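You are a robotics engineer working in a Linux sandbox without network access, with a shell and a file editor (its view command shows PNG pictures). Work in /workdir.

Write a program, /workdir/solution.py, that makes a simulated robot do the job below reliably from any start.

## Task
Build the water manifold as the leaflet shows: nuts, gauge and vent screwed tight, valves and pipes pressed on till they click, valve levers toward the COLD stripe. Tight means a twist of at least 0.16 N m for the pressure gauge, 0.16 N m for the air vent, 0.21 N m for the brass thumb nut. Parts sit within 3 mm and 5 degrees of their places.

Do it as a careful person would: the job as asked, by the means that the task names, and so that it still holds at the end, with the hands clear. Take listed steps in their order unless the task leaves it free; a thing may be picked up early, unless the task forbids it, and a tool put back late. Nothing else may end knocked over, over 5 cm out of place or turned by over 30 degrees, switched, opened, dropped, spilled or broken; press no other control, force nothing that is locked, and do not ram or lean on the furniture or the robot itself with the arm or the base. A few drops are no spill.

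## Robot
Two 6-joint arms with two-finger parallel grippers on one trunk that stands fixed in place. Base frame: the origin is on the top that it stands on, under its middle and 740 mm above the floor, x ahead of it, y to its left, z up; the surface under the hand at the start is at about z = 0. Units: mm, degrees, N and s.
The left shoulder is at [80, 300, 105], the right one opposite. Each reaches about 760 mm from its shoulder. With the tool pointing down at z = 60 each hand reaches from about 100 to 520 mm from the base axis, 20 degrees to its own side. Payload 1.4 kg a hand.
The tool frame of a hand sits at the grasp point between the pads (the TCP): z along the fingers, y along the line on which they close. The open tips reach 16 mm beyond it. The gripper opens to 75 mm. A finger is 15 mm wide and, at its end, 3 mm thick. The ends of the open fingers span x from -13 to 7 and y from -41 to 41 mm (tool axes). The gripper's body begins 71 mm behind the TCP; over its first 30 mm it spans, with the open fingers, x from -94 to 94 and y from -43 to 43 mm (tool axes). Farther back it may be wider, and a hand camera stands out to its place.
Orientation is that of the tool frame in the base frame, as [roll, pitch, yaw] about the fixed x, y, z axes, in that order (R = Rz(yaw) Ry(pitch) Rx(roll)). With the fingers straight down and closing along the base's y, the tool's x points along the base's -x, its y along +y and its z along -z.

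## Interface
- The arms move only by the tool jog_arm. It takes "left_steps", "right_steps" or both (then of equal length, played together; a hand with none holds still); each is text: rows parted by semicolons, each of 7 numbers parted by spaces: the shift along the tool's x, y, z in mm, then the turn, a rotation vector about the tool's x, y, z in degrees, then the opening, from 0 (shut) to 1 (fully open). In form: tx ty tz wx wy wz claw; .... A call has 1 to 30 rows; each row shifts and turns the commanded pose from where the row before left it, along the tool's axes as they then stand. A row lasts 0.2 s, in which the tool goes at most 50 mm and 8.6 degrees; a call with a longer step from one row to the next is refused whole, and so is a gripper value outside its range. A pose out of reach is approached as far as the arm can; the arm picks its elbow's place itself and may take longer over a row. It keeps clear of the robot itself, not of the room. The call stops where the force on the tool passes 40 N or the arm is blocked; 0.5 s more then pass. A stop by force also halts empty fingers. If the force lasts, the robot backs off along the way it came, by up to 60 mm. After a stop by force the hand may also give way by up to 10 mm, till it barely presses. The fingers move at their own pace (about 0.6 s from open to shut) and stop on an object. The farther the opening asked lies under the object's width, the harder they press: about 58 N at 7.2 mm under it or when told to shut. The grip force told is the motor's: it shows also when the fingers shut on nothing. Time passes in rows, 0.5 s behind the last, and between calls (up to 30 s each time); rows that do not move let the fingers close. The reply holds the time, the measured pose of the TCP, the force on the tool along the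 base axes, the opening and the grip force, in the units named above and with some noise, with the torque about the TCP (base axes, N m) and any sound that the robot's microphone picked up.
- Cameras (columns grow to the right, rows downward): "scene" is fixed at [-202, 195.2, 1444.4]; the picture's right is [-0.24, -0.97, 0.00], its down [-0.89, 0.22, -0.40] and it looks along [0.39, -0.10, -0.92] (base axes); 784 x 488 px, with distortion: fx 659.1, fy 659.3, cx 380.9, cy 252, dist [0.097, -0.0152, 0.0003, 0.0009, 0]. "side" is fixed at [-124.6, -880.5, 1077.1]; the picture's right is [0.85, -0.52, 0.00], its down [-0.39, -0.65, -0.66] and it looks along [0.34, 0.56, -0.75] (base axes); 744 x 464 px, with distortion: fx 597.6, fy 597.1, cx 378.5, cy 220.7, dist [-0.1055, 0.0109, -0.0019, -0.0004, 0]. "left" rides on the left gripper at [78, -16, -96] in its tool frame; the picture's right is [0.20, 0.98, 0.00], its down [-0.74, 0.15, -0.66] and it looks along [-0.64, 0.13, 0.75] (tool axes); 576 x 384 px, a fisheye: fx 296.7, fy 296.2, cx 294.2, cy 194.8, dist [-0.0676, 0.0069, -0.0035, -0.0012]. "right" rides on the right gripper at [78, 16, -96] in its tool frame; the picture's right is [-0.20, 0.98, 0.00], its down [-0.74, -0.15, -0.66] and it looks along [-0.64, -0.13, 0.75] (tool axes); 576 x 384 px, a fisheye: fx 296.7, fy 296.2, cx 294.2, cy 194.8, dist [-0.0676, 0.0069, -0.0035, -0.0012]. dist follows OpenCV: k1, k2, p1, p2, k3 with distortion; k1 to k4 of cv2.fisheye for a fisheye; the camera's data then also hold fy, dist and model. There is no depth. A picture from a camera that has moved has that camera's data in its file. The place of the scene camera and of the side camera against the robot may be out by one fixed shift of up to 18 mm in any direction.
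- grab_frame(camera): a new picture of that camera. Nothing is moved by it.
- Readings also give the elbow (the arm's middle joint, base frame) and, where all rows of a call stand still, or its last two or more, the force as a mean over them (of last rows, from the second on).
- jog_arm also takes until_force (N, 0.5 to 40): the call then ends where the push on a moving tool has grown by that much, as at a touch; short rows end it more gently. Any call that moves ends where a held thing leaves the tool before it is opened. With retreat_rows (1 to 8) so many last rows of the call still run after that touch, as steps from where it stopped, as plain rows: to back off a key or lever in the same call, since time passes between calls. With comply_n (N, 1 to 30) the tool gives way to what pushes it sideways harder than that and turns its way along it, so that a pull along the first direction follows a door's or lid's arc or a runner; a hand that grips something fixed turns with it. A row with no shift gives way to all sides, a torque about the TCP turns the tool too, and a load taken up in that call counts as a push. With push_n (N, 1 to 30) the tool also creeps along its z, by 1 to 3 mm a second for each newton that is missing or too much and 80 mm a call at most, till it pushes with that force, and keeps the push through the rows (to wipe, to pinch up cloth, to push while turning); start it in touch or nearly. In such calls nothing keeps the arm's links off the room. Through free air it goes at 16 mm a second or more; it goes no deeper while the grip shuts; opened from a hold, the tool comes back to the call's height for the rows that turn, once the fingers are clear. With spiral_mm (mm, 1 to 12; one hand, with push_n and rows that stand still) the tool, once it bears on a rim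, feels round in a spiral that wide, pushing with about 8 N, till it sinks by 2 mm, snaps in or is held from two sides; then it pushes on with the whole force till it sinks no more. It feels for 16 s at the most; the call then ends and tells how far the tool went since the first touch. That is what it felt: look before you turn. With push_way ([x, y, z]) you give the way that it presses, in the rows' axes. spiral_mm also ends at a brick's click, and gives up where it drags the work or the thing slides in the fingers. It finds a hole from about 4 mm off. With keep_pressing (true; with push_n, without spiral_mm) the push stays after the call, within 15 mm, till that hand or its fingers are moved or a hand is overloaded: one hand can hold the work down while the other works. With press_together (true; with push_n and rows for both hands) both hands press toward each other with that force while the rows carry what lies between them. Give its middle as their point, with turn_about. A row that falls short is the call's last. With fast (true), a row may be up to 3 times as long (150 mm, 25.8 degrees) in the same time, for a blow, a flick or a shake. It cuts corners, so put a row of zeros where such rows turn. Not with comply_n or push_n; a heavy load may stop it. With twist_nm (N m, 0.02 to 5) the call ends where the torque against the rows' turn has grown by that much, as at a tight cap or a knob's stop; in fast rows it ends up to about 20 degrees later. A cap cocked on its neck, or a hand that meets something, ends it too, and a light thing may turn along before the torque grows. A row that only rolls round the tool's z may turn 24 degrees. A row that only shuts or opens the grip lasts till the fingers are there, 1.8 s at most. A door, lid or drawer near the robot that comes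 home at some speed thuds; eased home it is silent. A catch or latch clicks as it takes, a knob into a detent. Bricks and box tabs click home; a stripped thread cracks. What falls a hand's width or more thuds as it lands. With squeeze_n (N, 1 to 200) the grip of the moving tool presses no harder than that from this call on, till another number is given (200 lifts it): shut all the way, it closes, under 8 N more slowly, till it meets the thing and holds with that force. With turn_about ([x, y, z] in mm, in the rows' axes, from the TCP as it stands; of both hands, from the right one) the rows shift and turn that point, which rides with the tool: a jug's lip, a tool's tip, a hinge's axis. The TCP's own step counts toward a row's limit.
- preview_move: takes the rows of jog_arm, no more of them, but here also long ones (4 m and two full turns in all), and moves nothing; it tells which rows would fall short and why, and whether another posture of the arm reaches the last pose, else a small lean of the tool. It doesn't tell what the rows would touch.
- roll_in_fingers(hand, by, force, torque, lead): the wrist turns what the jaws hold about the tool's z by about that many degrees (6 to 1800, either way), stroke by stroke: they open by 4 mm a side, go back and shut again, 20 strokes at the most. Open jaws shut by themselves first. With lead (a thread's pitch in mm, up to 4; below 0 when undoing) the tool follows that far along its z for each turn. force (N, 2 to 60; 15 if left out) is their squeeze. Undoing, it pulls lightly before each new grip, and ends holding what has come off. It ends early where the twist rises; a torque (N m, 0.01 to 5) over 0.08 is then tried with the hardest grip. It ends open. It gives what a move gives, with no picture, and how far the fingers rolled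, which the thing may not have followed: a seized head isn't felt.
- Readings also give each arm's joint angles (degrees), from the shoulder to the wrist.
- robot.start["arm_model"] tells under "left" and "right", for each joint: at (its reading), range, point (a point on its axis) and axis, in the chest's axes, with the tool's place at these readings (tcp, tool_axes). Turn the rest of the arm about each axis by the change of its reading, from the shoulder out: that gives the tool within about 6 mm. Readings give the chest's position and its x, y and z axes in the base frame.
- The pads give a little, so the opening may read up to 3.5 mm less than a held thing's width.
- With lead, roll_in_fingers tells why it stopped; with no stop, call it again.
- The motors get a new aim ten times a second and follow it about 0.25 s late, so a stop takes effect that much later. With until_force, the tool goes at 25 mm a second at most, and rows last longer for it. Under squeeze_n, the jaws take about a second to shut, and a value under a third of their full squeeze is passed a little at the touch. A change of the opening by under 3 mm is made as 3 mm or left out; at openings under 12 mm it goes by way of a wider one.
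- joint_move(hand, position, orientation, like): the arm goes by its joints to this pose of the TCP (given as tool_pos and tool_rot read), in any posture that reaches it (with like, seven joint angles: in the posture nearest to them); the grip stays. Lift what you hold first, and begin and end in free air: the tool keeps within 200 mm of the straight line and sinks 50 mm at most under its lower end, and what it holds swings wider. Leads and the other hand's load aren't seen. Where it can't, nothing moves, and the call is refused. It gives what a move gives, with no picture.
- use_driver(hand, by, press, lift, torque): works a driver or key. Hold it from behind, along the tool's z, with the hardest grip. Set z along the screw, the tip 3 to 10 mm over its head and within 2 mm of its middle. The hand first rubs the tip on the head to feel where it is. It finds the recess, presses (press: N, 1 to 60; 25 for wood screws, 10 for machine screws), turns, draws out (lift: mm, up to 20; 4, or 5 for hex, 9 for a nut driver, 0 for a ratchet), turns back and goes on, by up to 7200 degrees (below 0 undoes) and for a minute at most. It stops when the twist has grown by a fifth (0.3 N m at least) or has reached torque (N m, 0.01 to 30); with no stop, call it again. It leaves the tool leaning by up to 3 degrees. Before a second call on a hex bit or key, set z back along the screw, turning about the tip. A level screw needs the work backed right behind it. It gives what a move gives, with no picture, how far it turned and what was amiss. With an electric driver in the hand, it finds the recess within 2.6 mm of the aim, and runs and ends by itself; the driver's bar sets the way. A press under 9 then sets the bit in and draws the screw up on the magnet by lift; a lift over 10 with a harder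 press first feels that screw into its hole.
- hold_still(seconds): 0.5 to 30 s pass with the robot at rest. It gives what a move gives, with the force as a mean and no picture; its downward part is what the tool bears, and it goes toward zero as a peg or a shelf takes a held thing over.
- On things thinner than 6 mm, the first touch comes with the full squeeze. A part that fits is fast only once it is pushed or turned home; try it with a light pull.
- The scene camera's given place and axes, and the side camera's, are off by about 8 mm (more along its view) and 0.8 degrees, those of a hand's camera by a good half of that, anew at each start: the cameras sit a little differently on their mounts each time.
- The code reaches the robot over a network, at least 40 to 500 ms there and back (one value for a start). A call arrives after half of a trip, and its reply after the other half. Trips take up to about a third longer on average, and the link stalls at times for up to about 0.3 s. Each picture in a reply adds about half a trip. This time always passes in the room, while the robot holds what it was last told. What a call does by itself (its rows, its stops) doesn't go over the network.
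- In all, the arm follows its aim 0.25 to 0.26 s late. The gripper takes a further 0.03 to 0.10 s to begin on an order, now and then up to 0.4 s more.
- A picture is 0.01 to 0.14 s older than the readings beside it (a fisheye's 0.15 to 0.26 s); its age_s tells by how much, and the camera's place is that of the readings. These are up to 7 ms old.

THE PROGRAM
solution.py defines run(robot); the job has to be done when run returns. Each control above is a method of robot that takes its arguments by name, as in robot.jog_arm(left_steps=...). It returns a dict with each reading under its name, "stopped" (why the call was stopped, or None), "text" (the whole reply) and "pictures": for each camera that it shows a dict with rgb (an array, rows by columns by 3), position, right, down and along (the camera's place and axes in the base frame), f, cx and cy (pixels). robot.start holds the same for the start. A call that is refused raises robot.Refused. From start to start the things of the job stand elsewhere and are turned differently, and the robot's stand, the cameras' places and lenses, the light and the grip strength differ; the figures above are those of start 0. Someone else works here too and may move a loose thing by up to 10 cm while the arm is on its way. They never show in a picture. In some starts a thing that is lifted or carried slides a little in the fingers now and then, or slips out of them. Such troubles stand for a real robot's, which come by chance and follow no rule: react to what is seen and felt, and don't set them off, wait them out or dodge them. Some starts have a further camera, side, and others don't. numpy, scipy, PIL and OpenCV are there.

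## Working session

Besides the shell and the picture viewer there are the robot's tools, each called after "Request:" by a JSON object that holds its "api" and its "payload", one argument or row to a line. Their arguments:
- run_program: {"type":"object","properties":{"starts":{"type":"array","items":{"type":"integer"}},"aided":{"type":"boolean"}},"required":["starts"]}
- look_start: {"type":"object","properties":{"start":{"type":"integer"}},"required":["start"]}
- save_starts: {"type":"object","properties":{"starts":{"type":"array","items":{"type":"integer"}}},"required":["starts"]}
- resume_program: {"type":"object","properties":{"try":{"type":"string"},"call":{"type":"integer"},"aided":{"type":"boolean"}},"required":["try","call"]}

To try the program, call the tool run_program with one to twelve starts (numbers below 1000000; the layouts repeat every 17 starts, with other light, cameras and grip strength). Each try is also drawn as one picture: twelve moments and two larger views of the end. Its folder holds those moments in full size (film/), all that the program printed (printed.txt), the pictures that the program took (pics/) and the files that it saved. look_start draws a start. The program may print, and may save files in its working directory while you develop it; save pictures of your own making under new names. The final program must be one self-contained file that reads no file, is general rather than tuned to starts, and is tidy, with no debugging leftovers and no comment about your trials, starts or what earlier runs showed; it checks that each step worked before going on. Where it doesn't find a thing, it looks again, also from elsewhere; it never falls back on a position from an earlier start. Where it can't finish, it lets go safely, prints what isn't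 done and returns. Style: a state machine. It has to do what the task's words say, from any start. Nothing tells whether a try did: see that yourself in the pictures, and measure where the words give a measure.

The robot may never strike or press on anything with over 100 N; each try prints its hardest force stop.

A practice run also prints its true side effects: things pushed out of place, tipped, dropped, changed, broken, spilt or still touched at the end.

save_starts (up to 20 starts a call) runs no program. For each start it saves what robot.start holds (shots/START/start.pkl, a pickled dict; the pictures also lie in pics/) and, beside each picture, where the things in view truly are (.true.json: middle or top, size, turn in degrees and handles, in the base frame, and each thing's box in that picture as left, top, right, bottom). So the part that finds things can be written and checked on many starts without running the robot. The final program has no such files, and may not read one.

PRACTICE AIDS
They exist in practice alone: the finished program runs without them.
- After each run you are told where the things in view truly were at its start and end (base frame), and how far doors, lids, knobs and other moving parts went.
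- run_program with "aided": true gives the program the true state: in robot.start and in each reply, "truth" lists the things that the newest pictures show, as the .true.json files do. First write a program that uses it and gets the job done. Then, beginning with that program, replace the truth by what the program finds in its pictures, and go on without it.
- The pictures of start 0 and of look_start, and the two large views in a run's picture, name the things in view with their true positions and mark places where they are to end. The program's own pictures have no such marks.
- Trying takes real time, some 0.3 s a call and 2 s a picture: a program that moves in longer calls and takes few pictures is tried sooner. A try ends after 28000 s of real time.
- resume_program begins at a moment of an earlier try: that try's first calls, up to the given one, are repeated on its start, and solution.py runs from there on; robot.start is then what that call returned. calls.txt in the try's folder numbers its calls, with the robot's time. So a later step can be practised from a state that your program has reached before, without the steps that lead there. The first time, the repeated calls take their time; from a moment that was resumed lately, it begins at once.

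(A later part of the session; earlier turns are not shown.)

```bash
cd /workdir; cat tools/t44.py tools/t45.py; cat tools/ed.py; cat tools/t43.py
```

```text
# reachability of every part of a layout with truth poses (FROM script for world.py)
import time as _t
out=[]
for n in map(int,os.environ['LAYOUTS'].split()):
    w=R.__new__(R); w.grab_frame=lambda k:dict(pictures={k:w.pics0[k]}); w.__init__(n)
    crew=Fitter(w); B=crew.bench; B.plate,B.rack=w.plate,w.rack; B.chart.seen[:]=1; B.chart.wood[:]=1
    L=[f for f in w.fixed if f[0][0].colour==7][0]; B.chart.wood[height_map([L])[::4,::4]>0]=0; B.chart.wood[(CHART[...,1]>w.yw)|(CHART[...,0]>800)|(CHART[...,1]<w.yw-1600)]=0
    for h in crew.hands: h.arm=w.H[h.name].arm
    B.loose=[Part(t.kind,t.pose,.7,hole=t.hole) for t in w.things]; B.chart.mark(B.bodies()); line=[]
    for st in B.steps:
        ps=sorted(B.parts(st.kind),key=lambda p:shoulder_range(p.centre))
        if not ps: line.append(f'{st.kind.name}:MISSING'); st.placed=True; continue
        p=ps[0]; B.find_top(p); t0=_t.process_time(); ro=Route(B,crew.hands,p,st); c=ro.pick(crew.busy); dt=_t.process_time()-t0
        if c is None: line.append(f'[{st.kind.name} {p.centre[:2].round().astype(int).tolist()} r{shoulder_range(p.centre):.0f} NONE {"grip" if ro.stops is None else "route"}]')
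        else:
            tot=ro.grip_costs(c[0],p.pose[None],draw_of(p))[0][:,c[2]].min()+ro.onward[c[0]][c[2]]
            line.append(f'{st.kind.name.split()[-1][:2]}{tot:.0f}'+(f'({dt:.0f}s)' if dt>4 else ''))
        B.loose.remove(p); st.placed=True
    print(n,' '.join(line),flush=True)
sys.exit()
# why has a part no grip? CASES="n:x,y ..."
tiles=[]
for case in os.environ['CASES'].split():
    n,xy=case.split(':'); n=int(n); xy=np.array(xy.split(','),float)
    w=R.__new__(R); w.grab_frame=lambda k:dict(pictures={k:w.pics0[k]}); w.__init__(n)
    crew=Fitter(w); B=crew.bench; B.plate,B.rack=w.plate,w.rack; B.chart.seen[:]=1; B.chart.wood[:]=1
    L=[f for f in w.fixed if f[0][0].colour==7][0]; B.chart.wood[height_map([L])[::4,::4]>0]=0; B.chart.wood[(CHART[...,1]>w.yw)|(CHART[...,0]>800)|(CHART[...,1]<w.yw-1600)]=0
    for h in crew.hands: h.arm=w.H[h.name].arm
    B.loose=[Part(t.kind,t.pose,.7,hole=t.hole) for t in w.things]; B.chart.mark(B.bodies())
    p=min(B.loose,key=lambda p:norm(p.centre[:2]-xy)); k=p.kind; h=min(crew.hands,key=lambda h:norm(p.centre-shoulder(h.side))); arm=h.arm
    B.loose=[o for o in B.loose if o is p or o.kind.radius<50]
    print('==',n,k.name,p.centre,'axis',p.pose[:3,2].round(2),'radial',unit((p.centre-shoulder(h.side))*[1,1,0]).round(2),'J4 off',arm.offsets[3].round(1))
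    tools=(p.pose@k.symmetries[:,None]@k.grips).reshape(-1,4,4); W=np.tile(k.widths,len(k.symmetries)); T=Terrain(B.heights([p]),arm,0); T0=Terrain(np.zeros(MAP_SHAPE,np.float32),arm,0)
    ok=(tools[:,2,2]<-.4)&(np.abs(tools[:,2,1])<.86); print(' down',ok.sum(),end='')
    ok&=arm.reach(tools)>2.5; print(' reach',ok.sum(),end=''); ok&=arm.reach(lifted(tools,8))>2.5; ok&=arm.reach(hovering(arm,tools,top_of(k,p.pose)))>2.5; print(' hover',ok.sum())
    for i in np.flatnonzero(ok)[np.argsort(np.abs(tools[ok,2,1])*60+tilt_of(tools[ok])*.3)][:int(os.environ.get('TOP',5))]:
        q=arm.solve(tools[i][None]); F=arm.frames(q); o=opening_for(W[i],10); fp=apply(tools[i],finger_points(o)); bp=apply(tools[i],BODY_POINTS)
        links=np.concatenate([apply(F[2],[(0,0,0),(-60,0,80),(-60,0,160)]),apply(F[3],[(0,0,0)]),apply(F[5],[(0,0,0)])],-2)[0]
        def d(P,l): c=P[:,2]-T.maps[l][cells(P[:,:2])]-HEADROOM[l]; return f'{c.min():.0f}'+(f'@{P[c.argmin()].round().astype(int).tolist()}' if c.min()<0 else '')
        X=apply(inv(F[1][0]),np.vstack([fp,bp])); X[:,2]-=X[:,2].clip(0,264)
        print(f'   w{W[i]} tilt {tilt_of(tools[i]):.0f} roll {tools[i,2,1]:.2f} q',q[0].round().astype(int),'fingers',d(fp,TIGHT),'body',d(bp,NEAR),'links',d(links,ROOMY),'self',[int(x.min()) for x in (norm(X)[:len(fp)],norm(X)[len(fp):][BODY_POINTS[:,0]>10],norm(X)[len(fp):][BODY_POINTS[:,0]<=10])])
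sys.exit()
def sub(p,a,b,n=1):
    import glob
    p=glob.glob('/workdir/src/'+p+'*')[0] if not p.startswith('/') else p; s=open(p).read(); assert a in s,(p,a); open(p,'w').write(s.replace(a,b) if n==0 else s.replace(a,b,n))
def cut(p,a,b,new):
    import glob
    p=glob.glob('/workdir/src/'+p+'*')[0] if not p.startswith('/') else p; s=open(p).read(); i=s.index(a); j=s.index(b,i) if b else len(s); open(p,'w').write(s[:i]+new+s[j:])
from t42 import *
P=np.vstack([BODY_POINTS,finger_points(75)])
def seg(X,a,b):
    t=(((X-a)*(b-a)).sum(-1)/((b-a)**2).sum(-1)).clip(0,1); return norm(X-a-t[...,None]*(b-a))
def feats(Q):
    F=link_frames(1,Q); X=apply(F[-1],P); sh=F[1][:,None,:3,3]; el=F[2][:,None,:3,3]; o=np.zeros_like(sh)
    return np.stack([seg(X,sh,el),seg(X,o+[60,300,0],o+[60,300,60]),norm(X[...,:2]-[-15,0])],1),X
(Fo,_),(Fb,X)=feats(ok),feats(np.array([b[0] for b in bad])); F2,_=feats(np.array([b[2] for b in bad]))
grp=np.where(np.arange(len(P))>=len(BODY_POINTS),0,np.where(P[:,0]>10,1,np.where(P[:,2]<-120,2,np.where(P[:,0]<-60,3,4))))
for j,on in enumerate(('upper','base','mast')):
    for g,gn in enumerate(('finger','cam','motor','tail','body')):
        d=Fo[:,j][:,grp==g].min(1); print(on,gn,'ok min',np.percentile(d,[0,.3,1,3]).round())
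for th in ((60,60,50),(65,65,60),(70,65,60),(75,70,65),(80,75,70)):
    f=lambda F:(F.min(2)<th).any(1); a=T0.admits(ok,75,TIGHT)
    print(th,'bad caught',f(Fb).mean().round(2),'bad-2',f(F2).mean().round(2),'ok rejected',f(Fo).mean().round(2),'old',1-a.mean().round(2))
m=Fb.min(2); k=np.flatnonzero((m>(65,65,60)).all(1))
for i in k[:25]: print(m[i],P[Fb[i].argmin(1)].tolist(),X[i,Fb[i,2].argmin()],bad[i][0],bad[i][3])
print('----')
d=lambda F,j,g:F[:,j][:,grp==g].min(1)
for name,F in (('bad',Fb),):
    for th in ((42,48,72,72,65),(42,45,65,65,60),(38,42,60,60,55),(45,50,75,75,68)):
        def f(F): return np.any([d(F,0,g)<th[g] for g in range(5)]+[d(F,1,g)<(57,60,62,62,62)[g] for g in range(5)]+[F[:,2].min(1)<60],0)
        print(th,'caught',f(Fb).mean().round(3),'ok rejected',f(Fo).mean().round(3))
free=(Fb[:,2].min(1)>60)&(Fb[:,1].min(1)>57)
print(np.c_[np.stack([d(Fb,0,g) for g in range(5)],1),np.stack([d(Fb,1,g) for g in range(5)],1)][free][::6].round().astype(int))
```

```bash
cd /workdir; cat src/10* src/11*
```

```text
# ------------------------------------------------------------------- moving, looking, gripping

SLIDES = np.array([twist([x, 0, z, 0, angle, 0])
                   for x, z, angle in grid(range(-9, 10, 3), range(-6, 16, 3), range(-24, 25, 6))])


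@dataclass
class Hold:
    """A part between the fingers of a hand, with its pose in the tool's frame and how well it shows."""
    hand: Hand
    part: Part
    grasp: np.ndarray
    width: float
    score: float = 1.0
    span: float = 0.0

    @property
    def pose(self):
        return self.hand.tool @ self.grasp

    @property
    def empty(self):
        return self.hand.width < 0.5 * self.width

    def tool_for(self, pose):
        return pose @ inv(self.grasp)


class Crew:
    """Both hands at the bench. Only one is busy at a time, while the other waits high up."""

    def __init__(self, robot):
        self.robot, self.bench = robot, Bench()
        self.hands = [Hand(robot, name) for name in SIDE]
        self.busy, self.hold, self.floor = self.hands[0], None, 130.0
        self.chance, self.plate_confirmed = np.random.default_rng(0), False

    def other(self, hand):
        return self.hands[hand is self.hands[0]]

    def terrain(self, hand, without=()):
        return Terrain(self.bench.heights(without), hand.arm, self.floor)

    def load(self, hand):
        return apply(self.hold.grasp, self.hold.part.kind.hull) if self.hold and self.hold.hand is hand else None

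    def go(self, hand, q, opening=None):
        """Takes an arm to a posture by a free way, where its fingers are to have the given opening."""
        if q is not PARKED:
            self.park(self.other(hand))
            self.busy = hand
        terrain, load = self.terrain(hand), self.load(hand)
        if opening is not None and (terrain.admits(hand.q[None], opening, NEAR)[0] or opening < hand.opening):
            hand.opening = opening
        width = round(hand.width) if load is not None else hand.opening
        path = find_path(terrain, hand.q, q, width, load)
        if path is None:
            raise Setback(f"the {hand.name} arm has no free way")
        hand.follow(path, lambda postures: terrain.admits(postures, width, ROOMY, load))
        if opening is not None and hand.opening != opening:
            hand.set_opening(opening)

    def park(self, hand):
        if np.abs(hand.q - PARKED).max() > 8:
            self.go(hand, PARKED)

    def go_above(self, hand, tool, opening=None):
        """Goes to just short of a pose that is to be reached with a run-up. Empty fingers open fully if they can."""
        q = hand.joints_for(tool, -1.0) - DOWNWARD * FRICTION_LEAD * RUN_UP[0]
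        q = np.clip(q, LIMITS[:, 0] + 1.5, LIMITS[:, 1] - 1.5)
        if opening is not None and self.terrain(hand).admits(q[None], FULL_OPENING, NEAR)[0]:
            opening = FULL_OPENING
        self.go(hand, q, opening)

    def go_and_face(self, hands, target, distances, steepness, bearing=None):
        """Points the camera of the first of these hands that can at a target, and returns that hand."""
        heights = self.bench.heights()
        for distance, hand in itertools.product(distances, hands):
            q, steep = viewpoints(hand.arm, target, distance)
            load, terrain = self.load(hand), Terrain(heights, hand.arm, self.floor)
            ok = terrain.admits(q, FULL_OPENING, WIDE, load) & (hand.arm.room(q) > 4) & (steep < 62)
            if ok.any():
                q, eyes = q[ok], (hand.arm.frames(q[ok])[-1] @ hand.mount)[:, :3, 3]
                sight = target + unit(eyes - target)[:, None] * np.arange(40, 160, 10)[:, None]
                cost = (8 * np.abs(steep[ok] - steepness) + 0.1 * travel_cost(q, hand.q)
                        + 400 * (heights[cells(sight[..., :2])] > sight[..., 2]).any(1))
                if bearing is not None:
                    cost += 4 * np.abs(wrap(heading(target - eyes) - heading(target - shoulder(hand.side)) - bearing))
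                self.go(hand, q[cost.argmin()], FULL_OPENING if load is None else None)
                return hand
        return None

    def go_exploring(self):
        """Takes a camera to where it sees most of what is of interest. Returns its hand, if there is any such."""
        chart, heights, best = self.bench.chart, self.bench.heights(), (1.2, None, None)
        interest = cv2.blur(chart.interest * (heights[::CHART_STEP, ::CHART_STEP] < 170), (4, 4))[::4, ::4]
        points, weights = CHART[::4, ::4][interest > 0.04], interest[interest > 0.04] ** 1.5
        for hand in self.hands if len(points) else ():
            q = np.vstack([self.chance.uniform([-110, -40, 30, 0, 30, -115], [110, 50, 140, 86, 150, 115], (2500, 6)),
                           viewpoints(hand.arm, points[weights.argmax()], 300)[0][::3]])
            q = q[Terrain(heights, hand.arm, self.floor).admits(q, FULL_OPENING, ROOMY)][-900:]
            if len(q):
                gains = hand.coverage(q, points) @ weights
                gains /= 1 + travel_cost(q, hand.q) / 3000 + 0.5 * (hand is not self.busy)
                best = max(best, (gains.max(), hand, q[gains.argmax()]), key=lambda option: option[0])
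        _, hand, q = best
        if hand is not None:
            chart.interest *= 1 - 0.5 * np.vstack([hand.coverage(q[None], row) for row in CHART])
            self.go(hand, q, FULL_OPENING)
        return hand

    def overview(self, picture):
        """The view of the fixed camera, in which the robot is left out."""
        view = View(picture, given_pose(picture), wood_tone([picture["rgb"]]))
        view.cover = [(STAND, np.eye(4))] + [body for hand in self.hands for body in arm_bodies(hand.side, hand.q)]
        return view

    def view_of(self, hand, picture, q, slack):
        view = hand.view_of(picture, q, slack)
        view.cover += [(STAND, np.eye(4)), *arm_bodies(-hand.side, PARKED)]
        return view

    def look(self, hand):
        """A new view from a hand's camera, in which a part that the hand holds has been found anew."""
        view = self.view_of(hand, hand.picture(), hand.q, hand.slack)
        if self.load(hand) is not None:
            self.feel(view)
            view.cover.append((self.hold.part.kind.solids, self.hold.pose))
        return view

    def feel(self, view):
        """Measures how the held part sits between the fingers, where it may have slid."""
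        hold, kind, tool = self.hold, self.hold.part.kind, self.hold.hand.tool
        if hold.empty:
            raise Setback(f"the {kind.name} has slipped out")
        others = self.bench.bodies()

        def fitted(pose):
            lever = np.eye(6)
            lever[:3, 3:] = np.radians(np.cross(np.eye(3), apply(inv(pose), tool[:3, 3])).T)
            prior = lever.T @ belief(pose, (2.0, 0.6, 2.0), (1.5, 2.0, 1.5 if kind.radius > 50 else 3.0), tool) @ lever
            return fit(view, kind.solids, pose, prior, others, (12, 7, 4, 2, 2))

        found = fitted(hold.pose)
        if found.score < min(hold.score - 0.08, 0.55):
            poses = tool @ SLIDES @ hold.grasp
            votes = Evidence(view).weigh(kind, poses)[0][:, 0]
            slid = max((fitted(pose) for pose in poses[np.argsort(-votes)[:9:3]]), key=lambda each: each.score)
            found = slid if slid.score > found.score + 0.08 else found
        hold.grasp, hold.score = inv(tool) @ found.pose, found.score

    def take(self, hand, part, grip, terrain):
        """From just above a part, goes down, shuts the fingers on it and lifts it."""
        kind, width = part.kind, part.kind.widths[grip]
        planned = part.pose @ kind.grips[grip]
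        tool, above = shift(z=-part.sunk) @ planned, hovering(hand.arm, planned, top_of(kind, part.pose))
        hand.opening = widest_opening(terrain, planned, width)
        hand.settle(above, 2.0, 2)
        blocked = hand.glide(tool) or hand.tool[2, 3] - tool[2, 3] > 5
        off = untwist(inv(hand.tool) @ tool) * [1, 0, 1, 0, 1, 0]
        if not blocked:
            hand.set_opening(0)
        if blocked or not -5 < hand.width - width < 4:
            part.quality = 0.0
            self.withdraw(hand, widest_opening(terrain, planned, max(width, hand.width * (not blocked))), above)
            raise Setback(f"the fingers did not get hold of the {kind.name}")
        self.bench.loose.remove(part)
        self.hold = Hold(hand, part, twist(off) @ inv(kind.grips[grip]), hand.width)
        hand.carry(kind.weight, apply(self.hold.grasp, kind.middle))
        clear = lifted(tool, draw_of(part)) if part.hole else above
        part.hole, part.handled = None, True
        if hand.glide(clear, 12, rest=True):
            raise Setback(f"the {kind.name} does not come up")

    def withdraw(self, hand, opening, above):
        """Opens the fingers gently and lifts them clear."""
        hand.relax()
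        hand.set_opening(opening)
        hand.carry(0.0, np.zeros(3))
        hand.glide(above, 10, rest=True)

    def release(self, without=()):
        """Lets go of the held part where it is."""
        hand, kind, width, pose = self.hold.hand, self.hold.part.kind, self.hold.width, self.hold.pose
        self.hold = None
        opening = widest_opening(self.terrain(hand, without), lifted(hand.tool, GRIP_SLACK), width)
        self.withdraw(hand, opening, hovering(hand.arm, hand.tool, top_of(kind, pose)))

    def let_go(self):
        """Lowers a part that is still held onto whatever is under it, and opens the fingers."""
        if self.hold is not None:
            hand, points = self.hold.hand, apply(self.hold.pose, self.hold.part.kind.hull)
            fall = (points[:, 2] - self.bench.heights()[cells(points[:, :2])]).min()
            with contextlib.suppress(Setback):
                hand.glide(shift(z=-max(fall, 0)) @ hand.tool, 10)
            self.release()

    def set_down(self, pose, rest):
        """Takes the held part to a pose on the table, after a look that the place is free, and lets go."""
        hold, hand, part = self.hold, self.hold.hand, self.hold.part
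        self.go_above(hand, leaned(hand.arm, lifted(hold.tool_for(pose), 12)))
        self.bench.absorb(self.look(hand), 260)
        if grown(self.bench.heights(), 8)[cells(apply(pose, part.kind.hull)[:, :2])].max() > 1:
            raise Setback(f"the place for the {part.kind.name} is not free")
        hand.settle(lifted(hold.tool_for(pose), 7), 3.0, 1)
        hand.glide(lifted(hold.tool_for(pose), -1.5), 4)
        stays = np.allclose(pose, rest)
        part.move(shift(*(hold.pose - pose)[:2, 3]) @ rest, SURE if stays else 0.0)
        self.bench.loose.append(part)
        self.release([part])


# ------------------------------------------------------------------------- making the joints

OFFSETS = grid(*[np.arange(-6, 6.1, 0.5)] * 2)
PRESSES, THUMB_PRESSES = (22.0, 29.0, 36.0), (26.0, 34.0, 50.0)
LONGEST_STROKE, TRIAL_STROKE, TIGHTENING = 205.0, 56.0, 1.4


class Groping:
    """Where a hole may lie about the place at which it was seen, given where a part has not gone in."""

    def __init__(self, play, sight):
        along = OFFSETS @ unit(sight[:2])
        spread = (along / 1.5) ** 2 + (norm(OFFSETS) ** 2 - along ** 2) / 1.1 ** 2
        self.play, self.chances = play, (1 + spread / 4) ** -3.0

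    def best(self):
        return OFFSETS[(sigmoid((self.play - norm(OFFSETS[:, None] - OFFSETS)) / 0.45) @ self.chances).argmax()]

    def missed(self, offset):
        self.chances *= 1 - 0.85 * sigmoid((self.play - norm(OFFSETS - offset)) / 0.35)


class Fitter(Crew):
    """A crew that can bring parts onto their seats and make them fast."""

    def sight_seat(self, view, step):
        """A step's seat as a close view has it, which is what counts for the hand that took the view."""
        bench = self.bench
        found = fit(view, bench.assembly([step]), bench.plate, belief(bench.plate, (3, 3, 1.5), (0.3, 0.3, 0.8)),
                    [part.body for part in bench.loose], (12, 7, 4, 2, 2))
        if found.score < 0.36:
            if not self.plate_confirmed:
                raise Astray("the plate is not where it was")
            return bench.plate @ step.seat
        bench.plate = levelled(bench.plate @ twist(0.4 * untwist(inv(bench.plate) @ found.pose)))
        if step.carrier is None:
            return found.pose @ step.seat
        kind, carrier = step.carrier.kind, found.pose @ step.carrier.seat
        prior = belief(carrier, (0.5, 0.5, 0.15), (0.1, 0.1, 2.0 if kind.radius < 50 else 0.15))
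        rest = [(bench.assembly([step, step.carrier]), found.pose)]
        refined = fit(view, kind.solids, carrier, prior, rest, (5, 3, 2))
        return (refined.pose if refined.score > 0.4 else carrier) @ inv(step.carrier.seat) @ step.seat

    def see_placed(self, step):
        """What the busy hand's camera makes of a placed part."""
        view = self.look(self.busy)
        pose = self.sight_seat(view, step) @ shift(z=step.rise)
        prior = belief(pose, (1.5, 1.5, 3.0), (1.0, 1.0, 4.0))
        found = fit(view, step.kind.solids, pose, prior, self.bench.bodies([step]), (8, 5, 3, 2))
        return Sighting(Evidence(view), step.kind, found), untwist(inv(pose) @ found.pose)

    def foot(self, seat):
        """Where the held part's foot is, from its seat along the world's axes."""
        return (self.hold.pose - seat)[:3, 3]

    def peck(self, joint, seat, groping):
        """Tries once to lower the held part onto its seat. Returns the seat as felt, or None."""
        hand, offset = self.hold.hand, groping.best()
        tool = shift(*offset) @ self.hold.tool_for(seat)
        if norm(hand.settle(shift(z=joint.entry + 3) @ tool, 1.2, 2)[:2]) > 5:
            raise Setback(f"the {hand.name} hand does not come to rest over the seat")
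        hand.glide(shift(z=joint.probe) @ tool, 3.5)
        foot = self.foot(seat)
        groping.missed(foot[:2])
        if foot[2] < joint.caught:
            return shift(*foot[:2]) @ seat
        self.back_off(joint, tool)
        return None

    def back_off(self, joint, tool):
        self.hold.hand.glide(leaned(self.hold.hand.arm, shift(z=joint.entry + 8) @ tool), 6)

    def lay(self, step, seat):
        """Lowers a part that is in its guides all the way. Tells whether it stays on its seat."""
        self.hold.hand.glide(shift(z=-2) @ self.hold.tool_for(seat @ shift(step.joint.bias)), 5)
        step.fast = self.foot(seat)[2] < 8
        return step.fast

    def bear_down(self, hand, point, forces, slipped):
        """Presses harder and harder at a point of the tool until something clicks, and tells whether it did."""
        clicks, last = hand.clicks, 4.0
        for force in forces:
            stopped = hand.exert(-UP * np.linspace(last, force, 5)[1:, None], point)
            last = force
            if stopped or hand.clicks > clicks or slipped():
                break
        if not stopped:
            hand.exert(-UP * np.linspace(last, 0, 3)[1:, None], point)
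        return hand.clicks > clicks

    def press(self, step, seat):
        """Presses the held part home. A valve that slides all the way and does not click is upside down."""
        hold, hand, clicks = self.hold, self.hold.hand, self.hold.hand.clicks
        hand.glide(shift(z=1) @ hold.tool_for(seat), 4)
        slack = self.foot(seat)[2] < 3.5 and not step.kind.round
        point = apply(hold.grasp, step.kind.middle * UP)
        step.fast = hand.clicks > clicks or self.bear_down(hand, point, PRESSES, lambda: self.foot(seat)[2] < -11)
        if slack and not step.fast:
            self.back_off(step.joint, hold.tool_for(seat))
            hold.grasp = hold.grasp @ step.kind.over
            hold.part.turn_by(step.kind.over)
            raise Setback(f"the {step.kind.name} is upside down")
        return True

    def face_thread(self, step):
        """Turns the held part's frame to where the longest first stroke begins."""
        hold, seat = self.hold, self.bench.plate @ step.seat @ shift(z=step.rise)
        start, span = longest_arc(self.terrain(hold.hand), seat, inv(hold.grasp), hold.width,
                                  top_of(step.kind, seat), step.joint.entry + 6 - step.rise)
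        hold.grasp, hold.span = hold.grasp @ turn("z", -start), np.clip(span, 10, LONGEST_STROKE)

    def screw_on(self, step, seat):
        """Gives the held part its first turn, and tells by a light pull whether the thread has taken it."""
        hold, hand = self.hold, self.hold.hand
        turns = np.linspace(0, hold.span, int(hold.span / 8) + 2)
        hand.sweep(hold.tool_for(shift(z=step.rise) @ seat @ turn("z", -turns)), 3.0)
        before = hand.tool
        if hold.span > 140:
            hand.glide(leaned(hand.arm, shift(z=6.5) @ before), 3)
            if hand.tool[2, 3] - before[2, 3] > 3.8:
                hand.glide(leaned(hand.arm, shift(z=step.joint.entry + 8 - step.rise) @ before), 6)
                raise Setback(f"the thread has not taken the {step.kind.name}")
        step.turned = hold.span
        return True

    def face_step(self, hand, step, above, opening):
        """Goes above a placed part with empty fingers, and returns its seat as seen from there."""
        self.go_above(hand, above, opening)
        seat = self.sight_seat(self.look(hand), step)
        hand.opening = opening
        return seat

    def come_over(self, step, holds, width, height, opening=None, extra_costs=0.0):
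        """Brings empty fingers to a height over the best of some holds on a placed part. Returns hand and pose."""
        tools = self.bench.plate @ step.seat @ holds
        terrains = [self.terrain(hand, [step]) for hand in self.hands]
        costs = np.array([pose_costs(terrain, lifted(tools, GRIP_SLACK), width, 0.0, height) + extra_costs
                          + 3 * (hand is not self.busy) for hand, terrain in zip(self.hands, terrains)])
        if costs.min() >= NEVER:
            raise Setback(f"no finger gets to the {step.kind.name}")
        k, best = np.unravel_index(costs.argmin(), costs.shape)
        if opening is None:
            opening = widest_opening(terrains[k], tools[best], width)
        tool = self.face_step(self.hands[k], step, shift(z=height) @ tools[best], opening) @ holds[best]
        self.hands[k].settle(shift(z=height) @ tool, 1.5, 2)
        return self.hands[k], tool

    def thumb(self, step):
        """Presses a placed part home from above with the fingertips, which stay apart over a valve's bore."""
        yaw, tilt = grid(range(0, 360, 15), (0, 8, 16, 24, 32)).T
        holds = shift(z=step.kind.top) @ turn("z", yaw) @ turn("y", 180 - tilt) @ shift(*-FINGERTIP)
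        height, opening = step.joint.entry + 4, 0 if step.kind.round else 14
        hand, tool = self.come_over(step, holds, opening, height, opening, tilt / 6)
        clicks = hand.clicks
        hand.glide(tool, 4)
        step.fast = hand.clicks > clicks or self.bear_down(hand, FINGERTIP, THUMB_PRESSES, lambda: False)
        hand.set_opening(0)
        hand.glide(shift(z=height) @ tool, 8, rest=True)
        hand.set_opening(opening_for(30, WIDE_GAP))

    def align(self, step, yaw):
        """Turns a valve on its stub until its lever points straight at the cold stripe."""
        kind, height = step.kind, 34.0
        holds = kind.grips[(kind.widths == kind.widths[0]) & (tilt_of(kind.grips) < 21)]
        hand, tool = self.come_over(step, turn("z", yaw) @ holds, kind.widths[0], height)
        opening = hand.opening
        try:
            if not hand.glide(tool):
                hand.set_opening(0)
                start, centre = hand.tool, apply(hand.tool, (-1.0, 0.0, 4.0))
                hand.sweep(np.array([turned_about(centre, -angle * UP) @ start for angle in np.linspace(0, yaw, 6)]))
        finally:
            self.withdraw(hand, opening, shift(z=height) @ tool)

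    def best_strokes(self, step):
        """The hand and the hold that turn a placed part the farthest at a stroke, and that arc."""
        kind, options = step.kind, []
        seat = self.bench.plate @ step.seat @ shift(z=GRIP_SLACK)
        for hand in self.hands:
            terrain = self.terrain(hand, [step])
            for hold, width in zip(kind.grips, kind.widths):
                if tilt_of(hold) < 21:
                    start, span = longest_arc(terrain, seat, hold, width, top_of(kind, seat) + step.rise, step.rise)
                    span = min(span, LONGEST_STROKE)
                    merit = span - 3 * tilt_of(hold) + 10 * (hand is self.busy)
                    options += [(merit, hand, turn("z", start) @ hold, width, span)] * bool(span >= 30)
        if not options:
            raise Setback(f"no hand can turn the {kind.name}")
        return max(options, key=lambda option: option[0])[1:]

    def screw_down(self, step):
        """Runs a placed part down its thread, stroke by stroke, until it has withstood the twist thrice running."""
        hand, hold, width, span = self.best_strokes(step)
        terrain, joint = self.terrain(hand, [step]), step.joint
        running, trying = np.linspace(0, span, int(span / 8) + 2), np.linspace(0, min(span, TRIAL_STROKE), 28)

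        def tools(seat, turns):
            return shift(z=step.rise) @ seat @ turn("z", -turns) @ hold

        def above(tool):
            return hovering(hand.arm, tool, top_of(step.kind, seat) + step.rise)

        seat, firm = self.bench.plate @ step.seat, 0
        opening = min(widest_opening(terrain, lifted(tool, GRIP_SLACK), width) for tool in tools(seat, running))
        seat = seen = self.face_step(hand, step, above(tools(seat, 0.0)), opening)
        hand.settle(above(tools(seat, 0.0)), 1.8, 2)
        try:
            hand.glide(tools(seat, 0.0))
            for _ in range(int(360 * max(joint.turns + 1 - step.turned / 360, 0) / span) + 9):
                angles = trying if firm or step.turned > 360 * (joint.turns + 1) else running
                hand.opening = 0
                stopped = hand.sweep(tools(seat, angles), 2.0,
                                     twist_nm=joint.torque * (TIGHTENING if angles is trying else 1.0))
                if abs(hand.width - width) > 5:
                    raise Setback(f"the {step.kind.name} is not between the fingers")
                half = angles[-1] / 2
                reached = max(wrap(heading(tools(seat, half)[:3, 1]) - heading(hand.tool[:3, 1])) + half, 0)
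                step.turned += reached
                drift = (hand.tool @ inv(hold) - seat)[:2, 3]
                firm = firm + 1 if stopped and ("twist" in stopped or "torque" in stopped) else int(norm(drift) > 4)
                step.fast = firm >= (3 if step.turned > 0.6 * 360 * joint.turns else 6)
                if step.fast:
                    break
                if not stopped and not firm:
                    seat = shift(*np.clip((seat - seen)[:2, 3] + 0.35 * drift, -4, 4)) @ seen
                hand.opening = opening
                hand.sweep(tools(seat, np.r_[np.linspace(max(reached, 8), 6, int(reached / 15) + 2), 2, 0]), fast=True)
        finally:
            self.withdraw(hand, opening, above(hand.tool))
```

```bash
cd /workdir; cat src/12*
```

```text
# ------------------------------------------------------------------------- the state machine

MOST_SETBACKS, MOST_ROBOT_SECONDS, MOST_REAL_SECONDS = 16, 4300.0, 25000.0
KNOWN_FLOOR, MOST_SKEW = 48.0, 2.4


class State(enum.Enum):
    RISE = "take the hands up"
    CHART = "chart the table with the fixed camera"
    SURVEY = "find the plate"
    CALIBRATE = "look at the plate from all round, to learn where the arms and cameras truly are"
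    CHOOSE = "choose the next step of the leaflet and a part for it"
    SEARCH = "look where missing parts may lie"
    INSPECT = "look closely at the chosen part"
    PICK = "take the chosen part"
    CARRY = "take the held part toward its seat, or to a stop on the table for another grip"
    ENTER = "bring the held part onto its seat"
    CHECK = "see that the part is on its seat"
    FASTEN = "screw or press a placed part home"
    ALIGN = "turn a valve's lever to where it belongs"
    RELOCATE = "find the plate again"
    RECOVER = "take stock after a setback"
    FINISH = "put down what is held, take the hands away and tell what is not done"
    END = "nothing more to do"


class Job:
    """Each state is run by the method of its name, which returns the next state."""

    def __init__(self, robot):
        self.robot, self.crew, self.began = robot, Fitter(robot), time.monotonic()
        self.bench = self.crew.bench
        self.troubles = (Setback, robot.Refused, ValueError, IndexError, cv2.error)
        self.step = self.part = self.route = self.groping = self.attempt = self.calibration = None
        self.overviews, self.shots, self.inspected = [], [], set()
        self.shown_plate, self.charted, self.skew = None, False, 0.0
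        self.setbacks = self.searches = self.picks = self.misses = 0

    def run(self):
        state = State.RISE
        while state is not State.END:
            try:
                state = getattr(self, state.name.lower())()
            except self.troubles as trouble:
                print(f"Setback in state {state.name}: {trouble}")
                self.setbacks += 1
                state = State.RELOCATE if isinstance(trouble, Astray) else State.RECOVER
            if state is not State.END and self.exhausted():
                state = State.FINISH

    def exhausted(self):
        return (self.setbacks > MOST_SETBACKS or time.monotonic() - self.began > MOST_REAL_SECONDS
                or self.crew.busy.reply["time_s"] > MOST_ROBOT_SECONDS)

    def nearest_hands(self, place):
        return sorted(self.crew.hands,
                      key=lambda hand: norm(place - shoulder(hand.side)) - 60 * (hand is self.crew.busy))

    def rise(self):
        crew = self.crew
        self.overviews = [crew.overview(self.robot.start["pictures"]["scene"])]
        for hand in crew.hands:
            hand.follow([hand.q, raised(hand.q, 35), PARKED], lambda postures: True)
        return State.CHART

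    def chart(self):
        crew, self.charted = self.crew, True
        self.overviews.append(crew.overview(self.robot.grab_frame(camera="scene")["pictures"]["scene"]))
        for view in self.overviews:
            self.bench.chart.note(view, [], 5.0)
        self.bench.plate = self.shown_plate = spot_plate(self.overviews)
        return State.CHOOSE

    def survey(self):
        hand = self.crew.go_exploring()
        if hand is None:
            return self.search_anew()
        view = self.crew.look(hand)
        self.bench.chart.note(view, [])
        self.bench.plate = spot_plate([view])
        return State.CHOOSE

    def calibrate(self):
        crew, bench, centre = self.crew, self.bench, self.bench.plate[:3, 3]
        hand, *later = [hand for hand in self.nearest_hands(centre) if not hand.calibrated]
        shots, good = [], 0
        for bearing in np.arange(-90, 151, 60) + 25 * self.setbacks:
            if crew.go_and_face([hand], centre, (260, 340, 450), 25, bearing):
                shots.append((hand, hand.picture(), hand.q, hand.slack))
        hand.find_mount([shot[1] for shot in shots])
        if later:
            bench.plate = spot_plate(crew.view_of(*shot) for shot in shots[::2])
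            if bench.plate is None:
                raise Setback("the plate is not where it seemed to be")
            self.calibration = Calibration(crew.hands, bench.plate)
        for shot in shots:
            view = crew.view_of(*shot)
            found = fit_plate(view, PLATE.solids, self.calibration.plate)
            good += found.score > 0.66 and self.calibration.update(hand, *shot[2:], view, found)
        if good < 2 and self.setbacks < 2:
            raise Setback(f"the {hand.name} camera does not make out the plate")
        bench.plate, hand.calibrated = self.calibration.plate, True
        self.shots += shots
        if not later:
            self.chart_anew()
        return State.CHOOSE

    def chart_anew(self):
        """Goes through all pictures so far again, now that it is known from where they were taken."""
        bench = self.bench
        bench.chart = Chart()
        for view in self.overviews:
            if self.shown_plate is not None and gap(self.shown_plate, bench.plate)[0] < 60:
                view.pose = shift(*(bench.plate - self.shown_plate)[:3, 3]) @ view.pose
            bench.chart.note(view, bench.built(), 5.0)
        for shot in self.shots:
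            bench.absorb(self.crew.view_of(*shot), 520)
        self.overviews, self.shots, self.setbacks = [], [], 0

    def choose(self):
        bench, todo = self.bench, [step for step in self.bench.steps if not step.done]
        if not self.charted:
            return State.CHART
        if bench.plate is None:
            return State.SURVEY
        if not all(hand.calibrated for hand in self.crew.hands):
            return State.CALIBRATE
        if not todo:
            return State.FINISH
        step = min(todo, key=lambda step: (step.panel, not step.placed, step.failures // 3,
                                           step.kind is VENT, -norm((bench.plate @ step.seat)[:2, 3])))
        self.step, self.picks = step, self.picks * (step is self.step)
        if step.placed:
            return State.CHECK if step.fast else State.FASTEN
        self.part = min(bench.parts(step.kind), default=None, key=lambda part: (
            part.failures // 2, not bench.on_plate(part), shoulder_range(part.centre) - 200 * part.quality))
        if self.crew.floor > KNOWN_FLOOR and any(bench.lacking(other.kind, SURE) > 0 for other in todo):
            return State.SEARCH
        self.crew.floor = KNOWN_FLOOR
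        return State.SEARCH if bench.lacking(step.kind) > 0 else self.fetch()

    def fetch(self):
        part = self.part
        return State.PICK if part.quality >= SURE and part.kind.radius < 100 and not part.failures else State.INSPECT

    def search(self):
        bench, hand = self.bench, self.crew.go_exploring()
        if hand is not None:
            bench.absorb(self.crew.look(hand), 560)
            return State.CHOOSE
        self.crew.floor = KNOWN_FLOOR
        if self.part is not None and (self.part.quality > 0 or not self.part.failures):
            return self.fetch()
        self.part = next((part for part in bench.loose if part not in self.inspected and part.failures < 2
                          and (part.quality < SURE or bench.lacking(part.kind) < 0)), None)
        return self.search_anew() if self.part is None else State.INSPECT

    def search_anew(self):
        self.searches += 1
        self.bench.chart.interest = 1.0 * in_workspace(CHART)
        return State.CHOOSE if self.searches < 4 else State.FINISH

    def inspect(self):
        crew, bench, part = self.crew, self.bench, self.part
        size = 60 * (part.kind.radius > 100 or part.hole is not None)
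        hand = crew.go_and_face(self.nearest_hands(part.centre), part.centre, size + np.array([200, 250, 320, 400]),
                                15 + 12 * (part.failures % 2), 110 * part.failures if part.failures else None)
        if hand is not None and part in bench.absorb(crew.look(hand), 470):
            self.inspected.add(part)
            return State.PICK if part.kind is self.step.kind else State.CHOOSE
        if part not in bench.loose:
            return State.CHOOSE
        if part.failures % 3 == 2 and not part.hole:
            bench.lose(part)
        raise Setback(f"the {part.kind.name} is not made out")

    def pick(self):
        crew, bench, part, kind = self.crew, self.bench, self.part, self.part.kind
        self.picks += 1
        if self.picks % 7 == 0:
            raise Setback(f"the {kind.name} gets no nearer to its seat")
        bench.find_top(part)
        self.route = Route(bench, crew.hands, part, self.step, bold=part.failures > 3)
        choice = self.route.pick(crew.busy)
        if choice is None:
            if part in self.inspected:
                raise Setback(f"there is no way to grip the {kind.name}")
            return State.INSPECT
        hand, symmetry, grip = choice
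        planned = part.pose @ symmetry @ kind.grips[grip]
        self.attempt = hand, planned
        crew.go_above(hand, hovering(hand.arm, planned, top_of(kind, part.pose)),
                      widest_opening(self.route.terrains[hand], planned, kind.widths[grip]))
        seen = part in bench.absorb(crew.look(hand), 240)
        if part not in bench.loose:
            return State.CHOOSE
        if not seen and part not in self.inspected:
            return State.INSPECT
        part.turn_toward(planned @ inv(kind.grips[grip]), kind.symmetries)
        tool = part.pose @ kind.grips[grip]
        terrain = crew.terrain(hand, self.route.ignored())
        if max(gap(tool, planned)) > 16 or pose_costs(
                terrain, lifted(tool, 1.0)[None], kind.widths[grip] - 3, 0.0, draw_of(part) - 3)[0] >= NEVER:
            self.inspected.add(part)
            return State.PICK
        self.inspected.discard(part)
        crew.take(hand, part, grip, terrain)
        self.groping, self.attempt, self.misses = None, None, 0
        return State.CARRY

    def carry(self):
        crew, hold, step = self.crew, self.crew.hold, self.step
        crew.look(hold.hand)
        unclear = hold.score < 0.3 and self.picks < 3
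        stop, symmetry = self.route.put(hold.hand, hold.grasp, hold.width, self.misses < 3 and not unclear)
        hold.grasp = hold.grasp @ inv(symmetry)
        if stop is None:
            return State.ENTER
        self.attempt = hold.hand, hold.tool_for(stop[0])
        crew.set_down(*stop)
        self.attempt = None
        return State.PICK if hold.part.quality >= SURE and not unclear else State.INSPECT

    def enter(self):
        crew, hold, step, joint = self.crew, self.crew.hold, self.step, self.step.joint
        self.misses += 1
        if joint.way == "screw":
            crew.face_thread(step)
        before, tool = hold.grasp, hold.tool_for(self.bench.plate @ step.seat)
        self.attempt = hold.hand, tool
        crew.go_above(hold.hand, leaned(hold.hand.arm, shift(z=joint.entry + 6) @ tool))
        view = crew.look(hold.hand)
        seat, (slid, swung) = crew.sight_seat(view, step), gap(before, hold.grasp)
        if slid > 4 or swung > 6:
            self.groping = self.attempt = None
            return State.CARRY
        if self.groping is None or slid > 1.5:
            self.groping = Groping(joint.play, seat[:3, 3] - view.eye)
        for _ in range(4):
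            felt = crew.peck(joint, seat, self.groping)
            if felt is not None:
                if {"lay": crew.lay, "press": crew.press, "screw": crew.screw_on}[joint.way](step, felt):
                    step.placed, self.attempt = True, None
                    crew.release([step])
                    return State.CHECK
                crew.back_off(joint, hold.tool_for(felt))
        self.attempt = None
        raise Setback(f"the {step.kind.name} does not go onto its seat")

    def check(self):
        bench, step = self.bench, self.step
        sighting, off = self.crew.see_placed(step)
        if sighting.refuted and sighting.fit.score < 0.45:
            step.placed, step.fast, step.turned, step.fastenings, self.part = False, False, 0.0, 0, None
            bench.drop(step.kind, sighting.centre)
            raise Setback(f"the {step.kind.name} is not on its seat")
        if not step.fast:
            return State.FASTEN
        if step.kind in VALVES.values() and abs(off[5]) > MOST_SKEW and step.fastenings < 3:
            self.skew = off[5]
            return State.ALIGN
        return self.tick_off()

    def fasten(self):
        step = self.step
        step.fastenings += 1
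        if step.fastenings > 3:
            return self.tick_off()
        (self.crew.screw_down if step.joint.way == "screw" else self.crew.thumb)(step)
        return State.CHECK

    def align(self):
        self.step.fastenings += 1
        self.crew.align(self.step, self.skew)
        return State.CHECK

    def tick_off(self):
        bench, step = self.bench, self.step
        step.done, self.crew.plate_confirmed, self.part, bench.mishaps = True, False, None, []
        self.setbacks = self.searches = self.picks = 0
        for hand in self.crew.hands:
            hand.arm.berth = BERTH
        if all(other.placed for other in bench.steps if other.kind is step.kind):
            for surplus in bench.parts(step.kind):
                bench.lose(surplus)
        return State.CHOOSE

    def relocate(self):
        crew, bench, centre = self.crew, self.bench, self.bench.plate[:3, 3]
        hands = [crew.hold.hand] if crew.hold else self.nearest_hands(centre)
        hand = crew.go_and_face(hands, centre, (360, 430, 500), 25, 70 * (self.setbacks - 1))
        if hand is None:
            raise Setback("no camera gets a view of the plate")
        view = crew.look(hand)
        found = max((fit_plate(view, bench.assembly(), T) for T in (bench.plate, spot_plate([view])) if T is not None),
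                    key=lambda each: each.score)
        if found.score < 0.42:
            raise Astray("the plate is not made out")
        bench.plate, crew.plate_confirmed = levelled(found.pose), True
        return State.RECOVER

    def recover(self):
        crew, bench, hold = self.crew, self.bench, self.crew.hold
        for failed in (self.step, self.part):
            if failed is not None:
                failed.failures += 1
        bench.mishaps += [self.attempt] * (self.attempt is not None)
        self.attempt = None
        if hold is not None:
            hold.hand.play([hold.hand.aim], rest=True)
            if not hold.empty:
                self.route = Route(bench, crew.hands, hold.part, self.step)
                return State.CARRY
            bench.drop(hold.part.kind, hold.pose[:3, 3])
            crew.hold = None
            hold.hand.carry(0.0, np.zeros(3))
        if crew.busy.opening == 0:
            crew.busy.relax()
            crew.busy.set_opening(opening_for(crew.busy.width, 15))
        return State.CHOOSE

    def finish(self):
        crew = self.crew
        for action in (self.put_away, crew.let_go, *(functools.partial(crew.park, hand) for hand in crew.hands)):
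            try:
                action()
            except self.troubles as trouble:
                print(f"Setback while clearing up: {trouble}")
        undone = [step for step in self.bench.steps if not step.fast]
        for step in undone:
            print(f"Not done: the {step.kind.name} of panel {step.panel} is not {'fast' if step.placed else 'fitted'}.")
        if not undone:
            print("The manifold is built.")
        return State.END

    def put_away(self):
        hold = self.crew.hold
        if hold is not None and not hold.empty:
            stop, symmetry = self.route.put(hold.hand, hold.grasp, hold.width, seat_allowed=False)
            hold.grasp = hold.grasp @ inv(symmetry)
            self.crew.set_down(*stop)


def run(robot):
    Job(robot).run()
```

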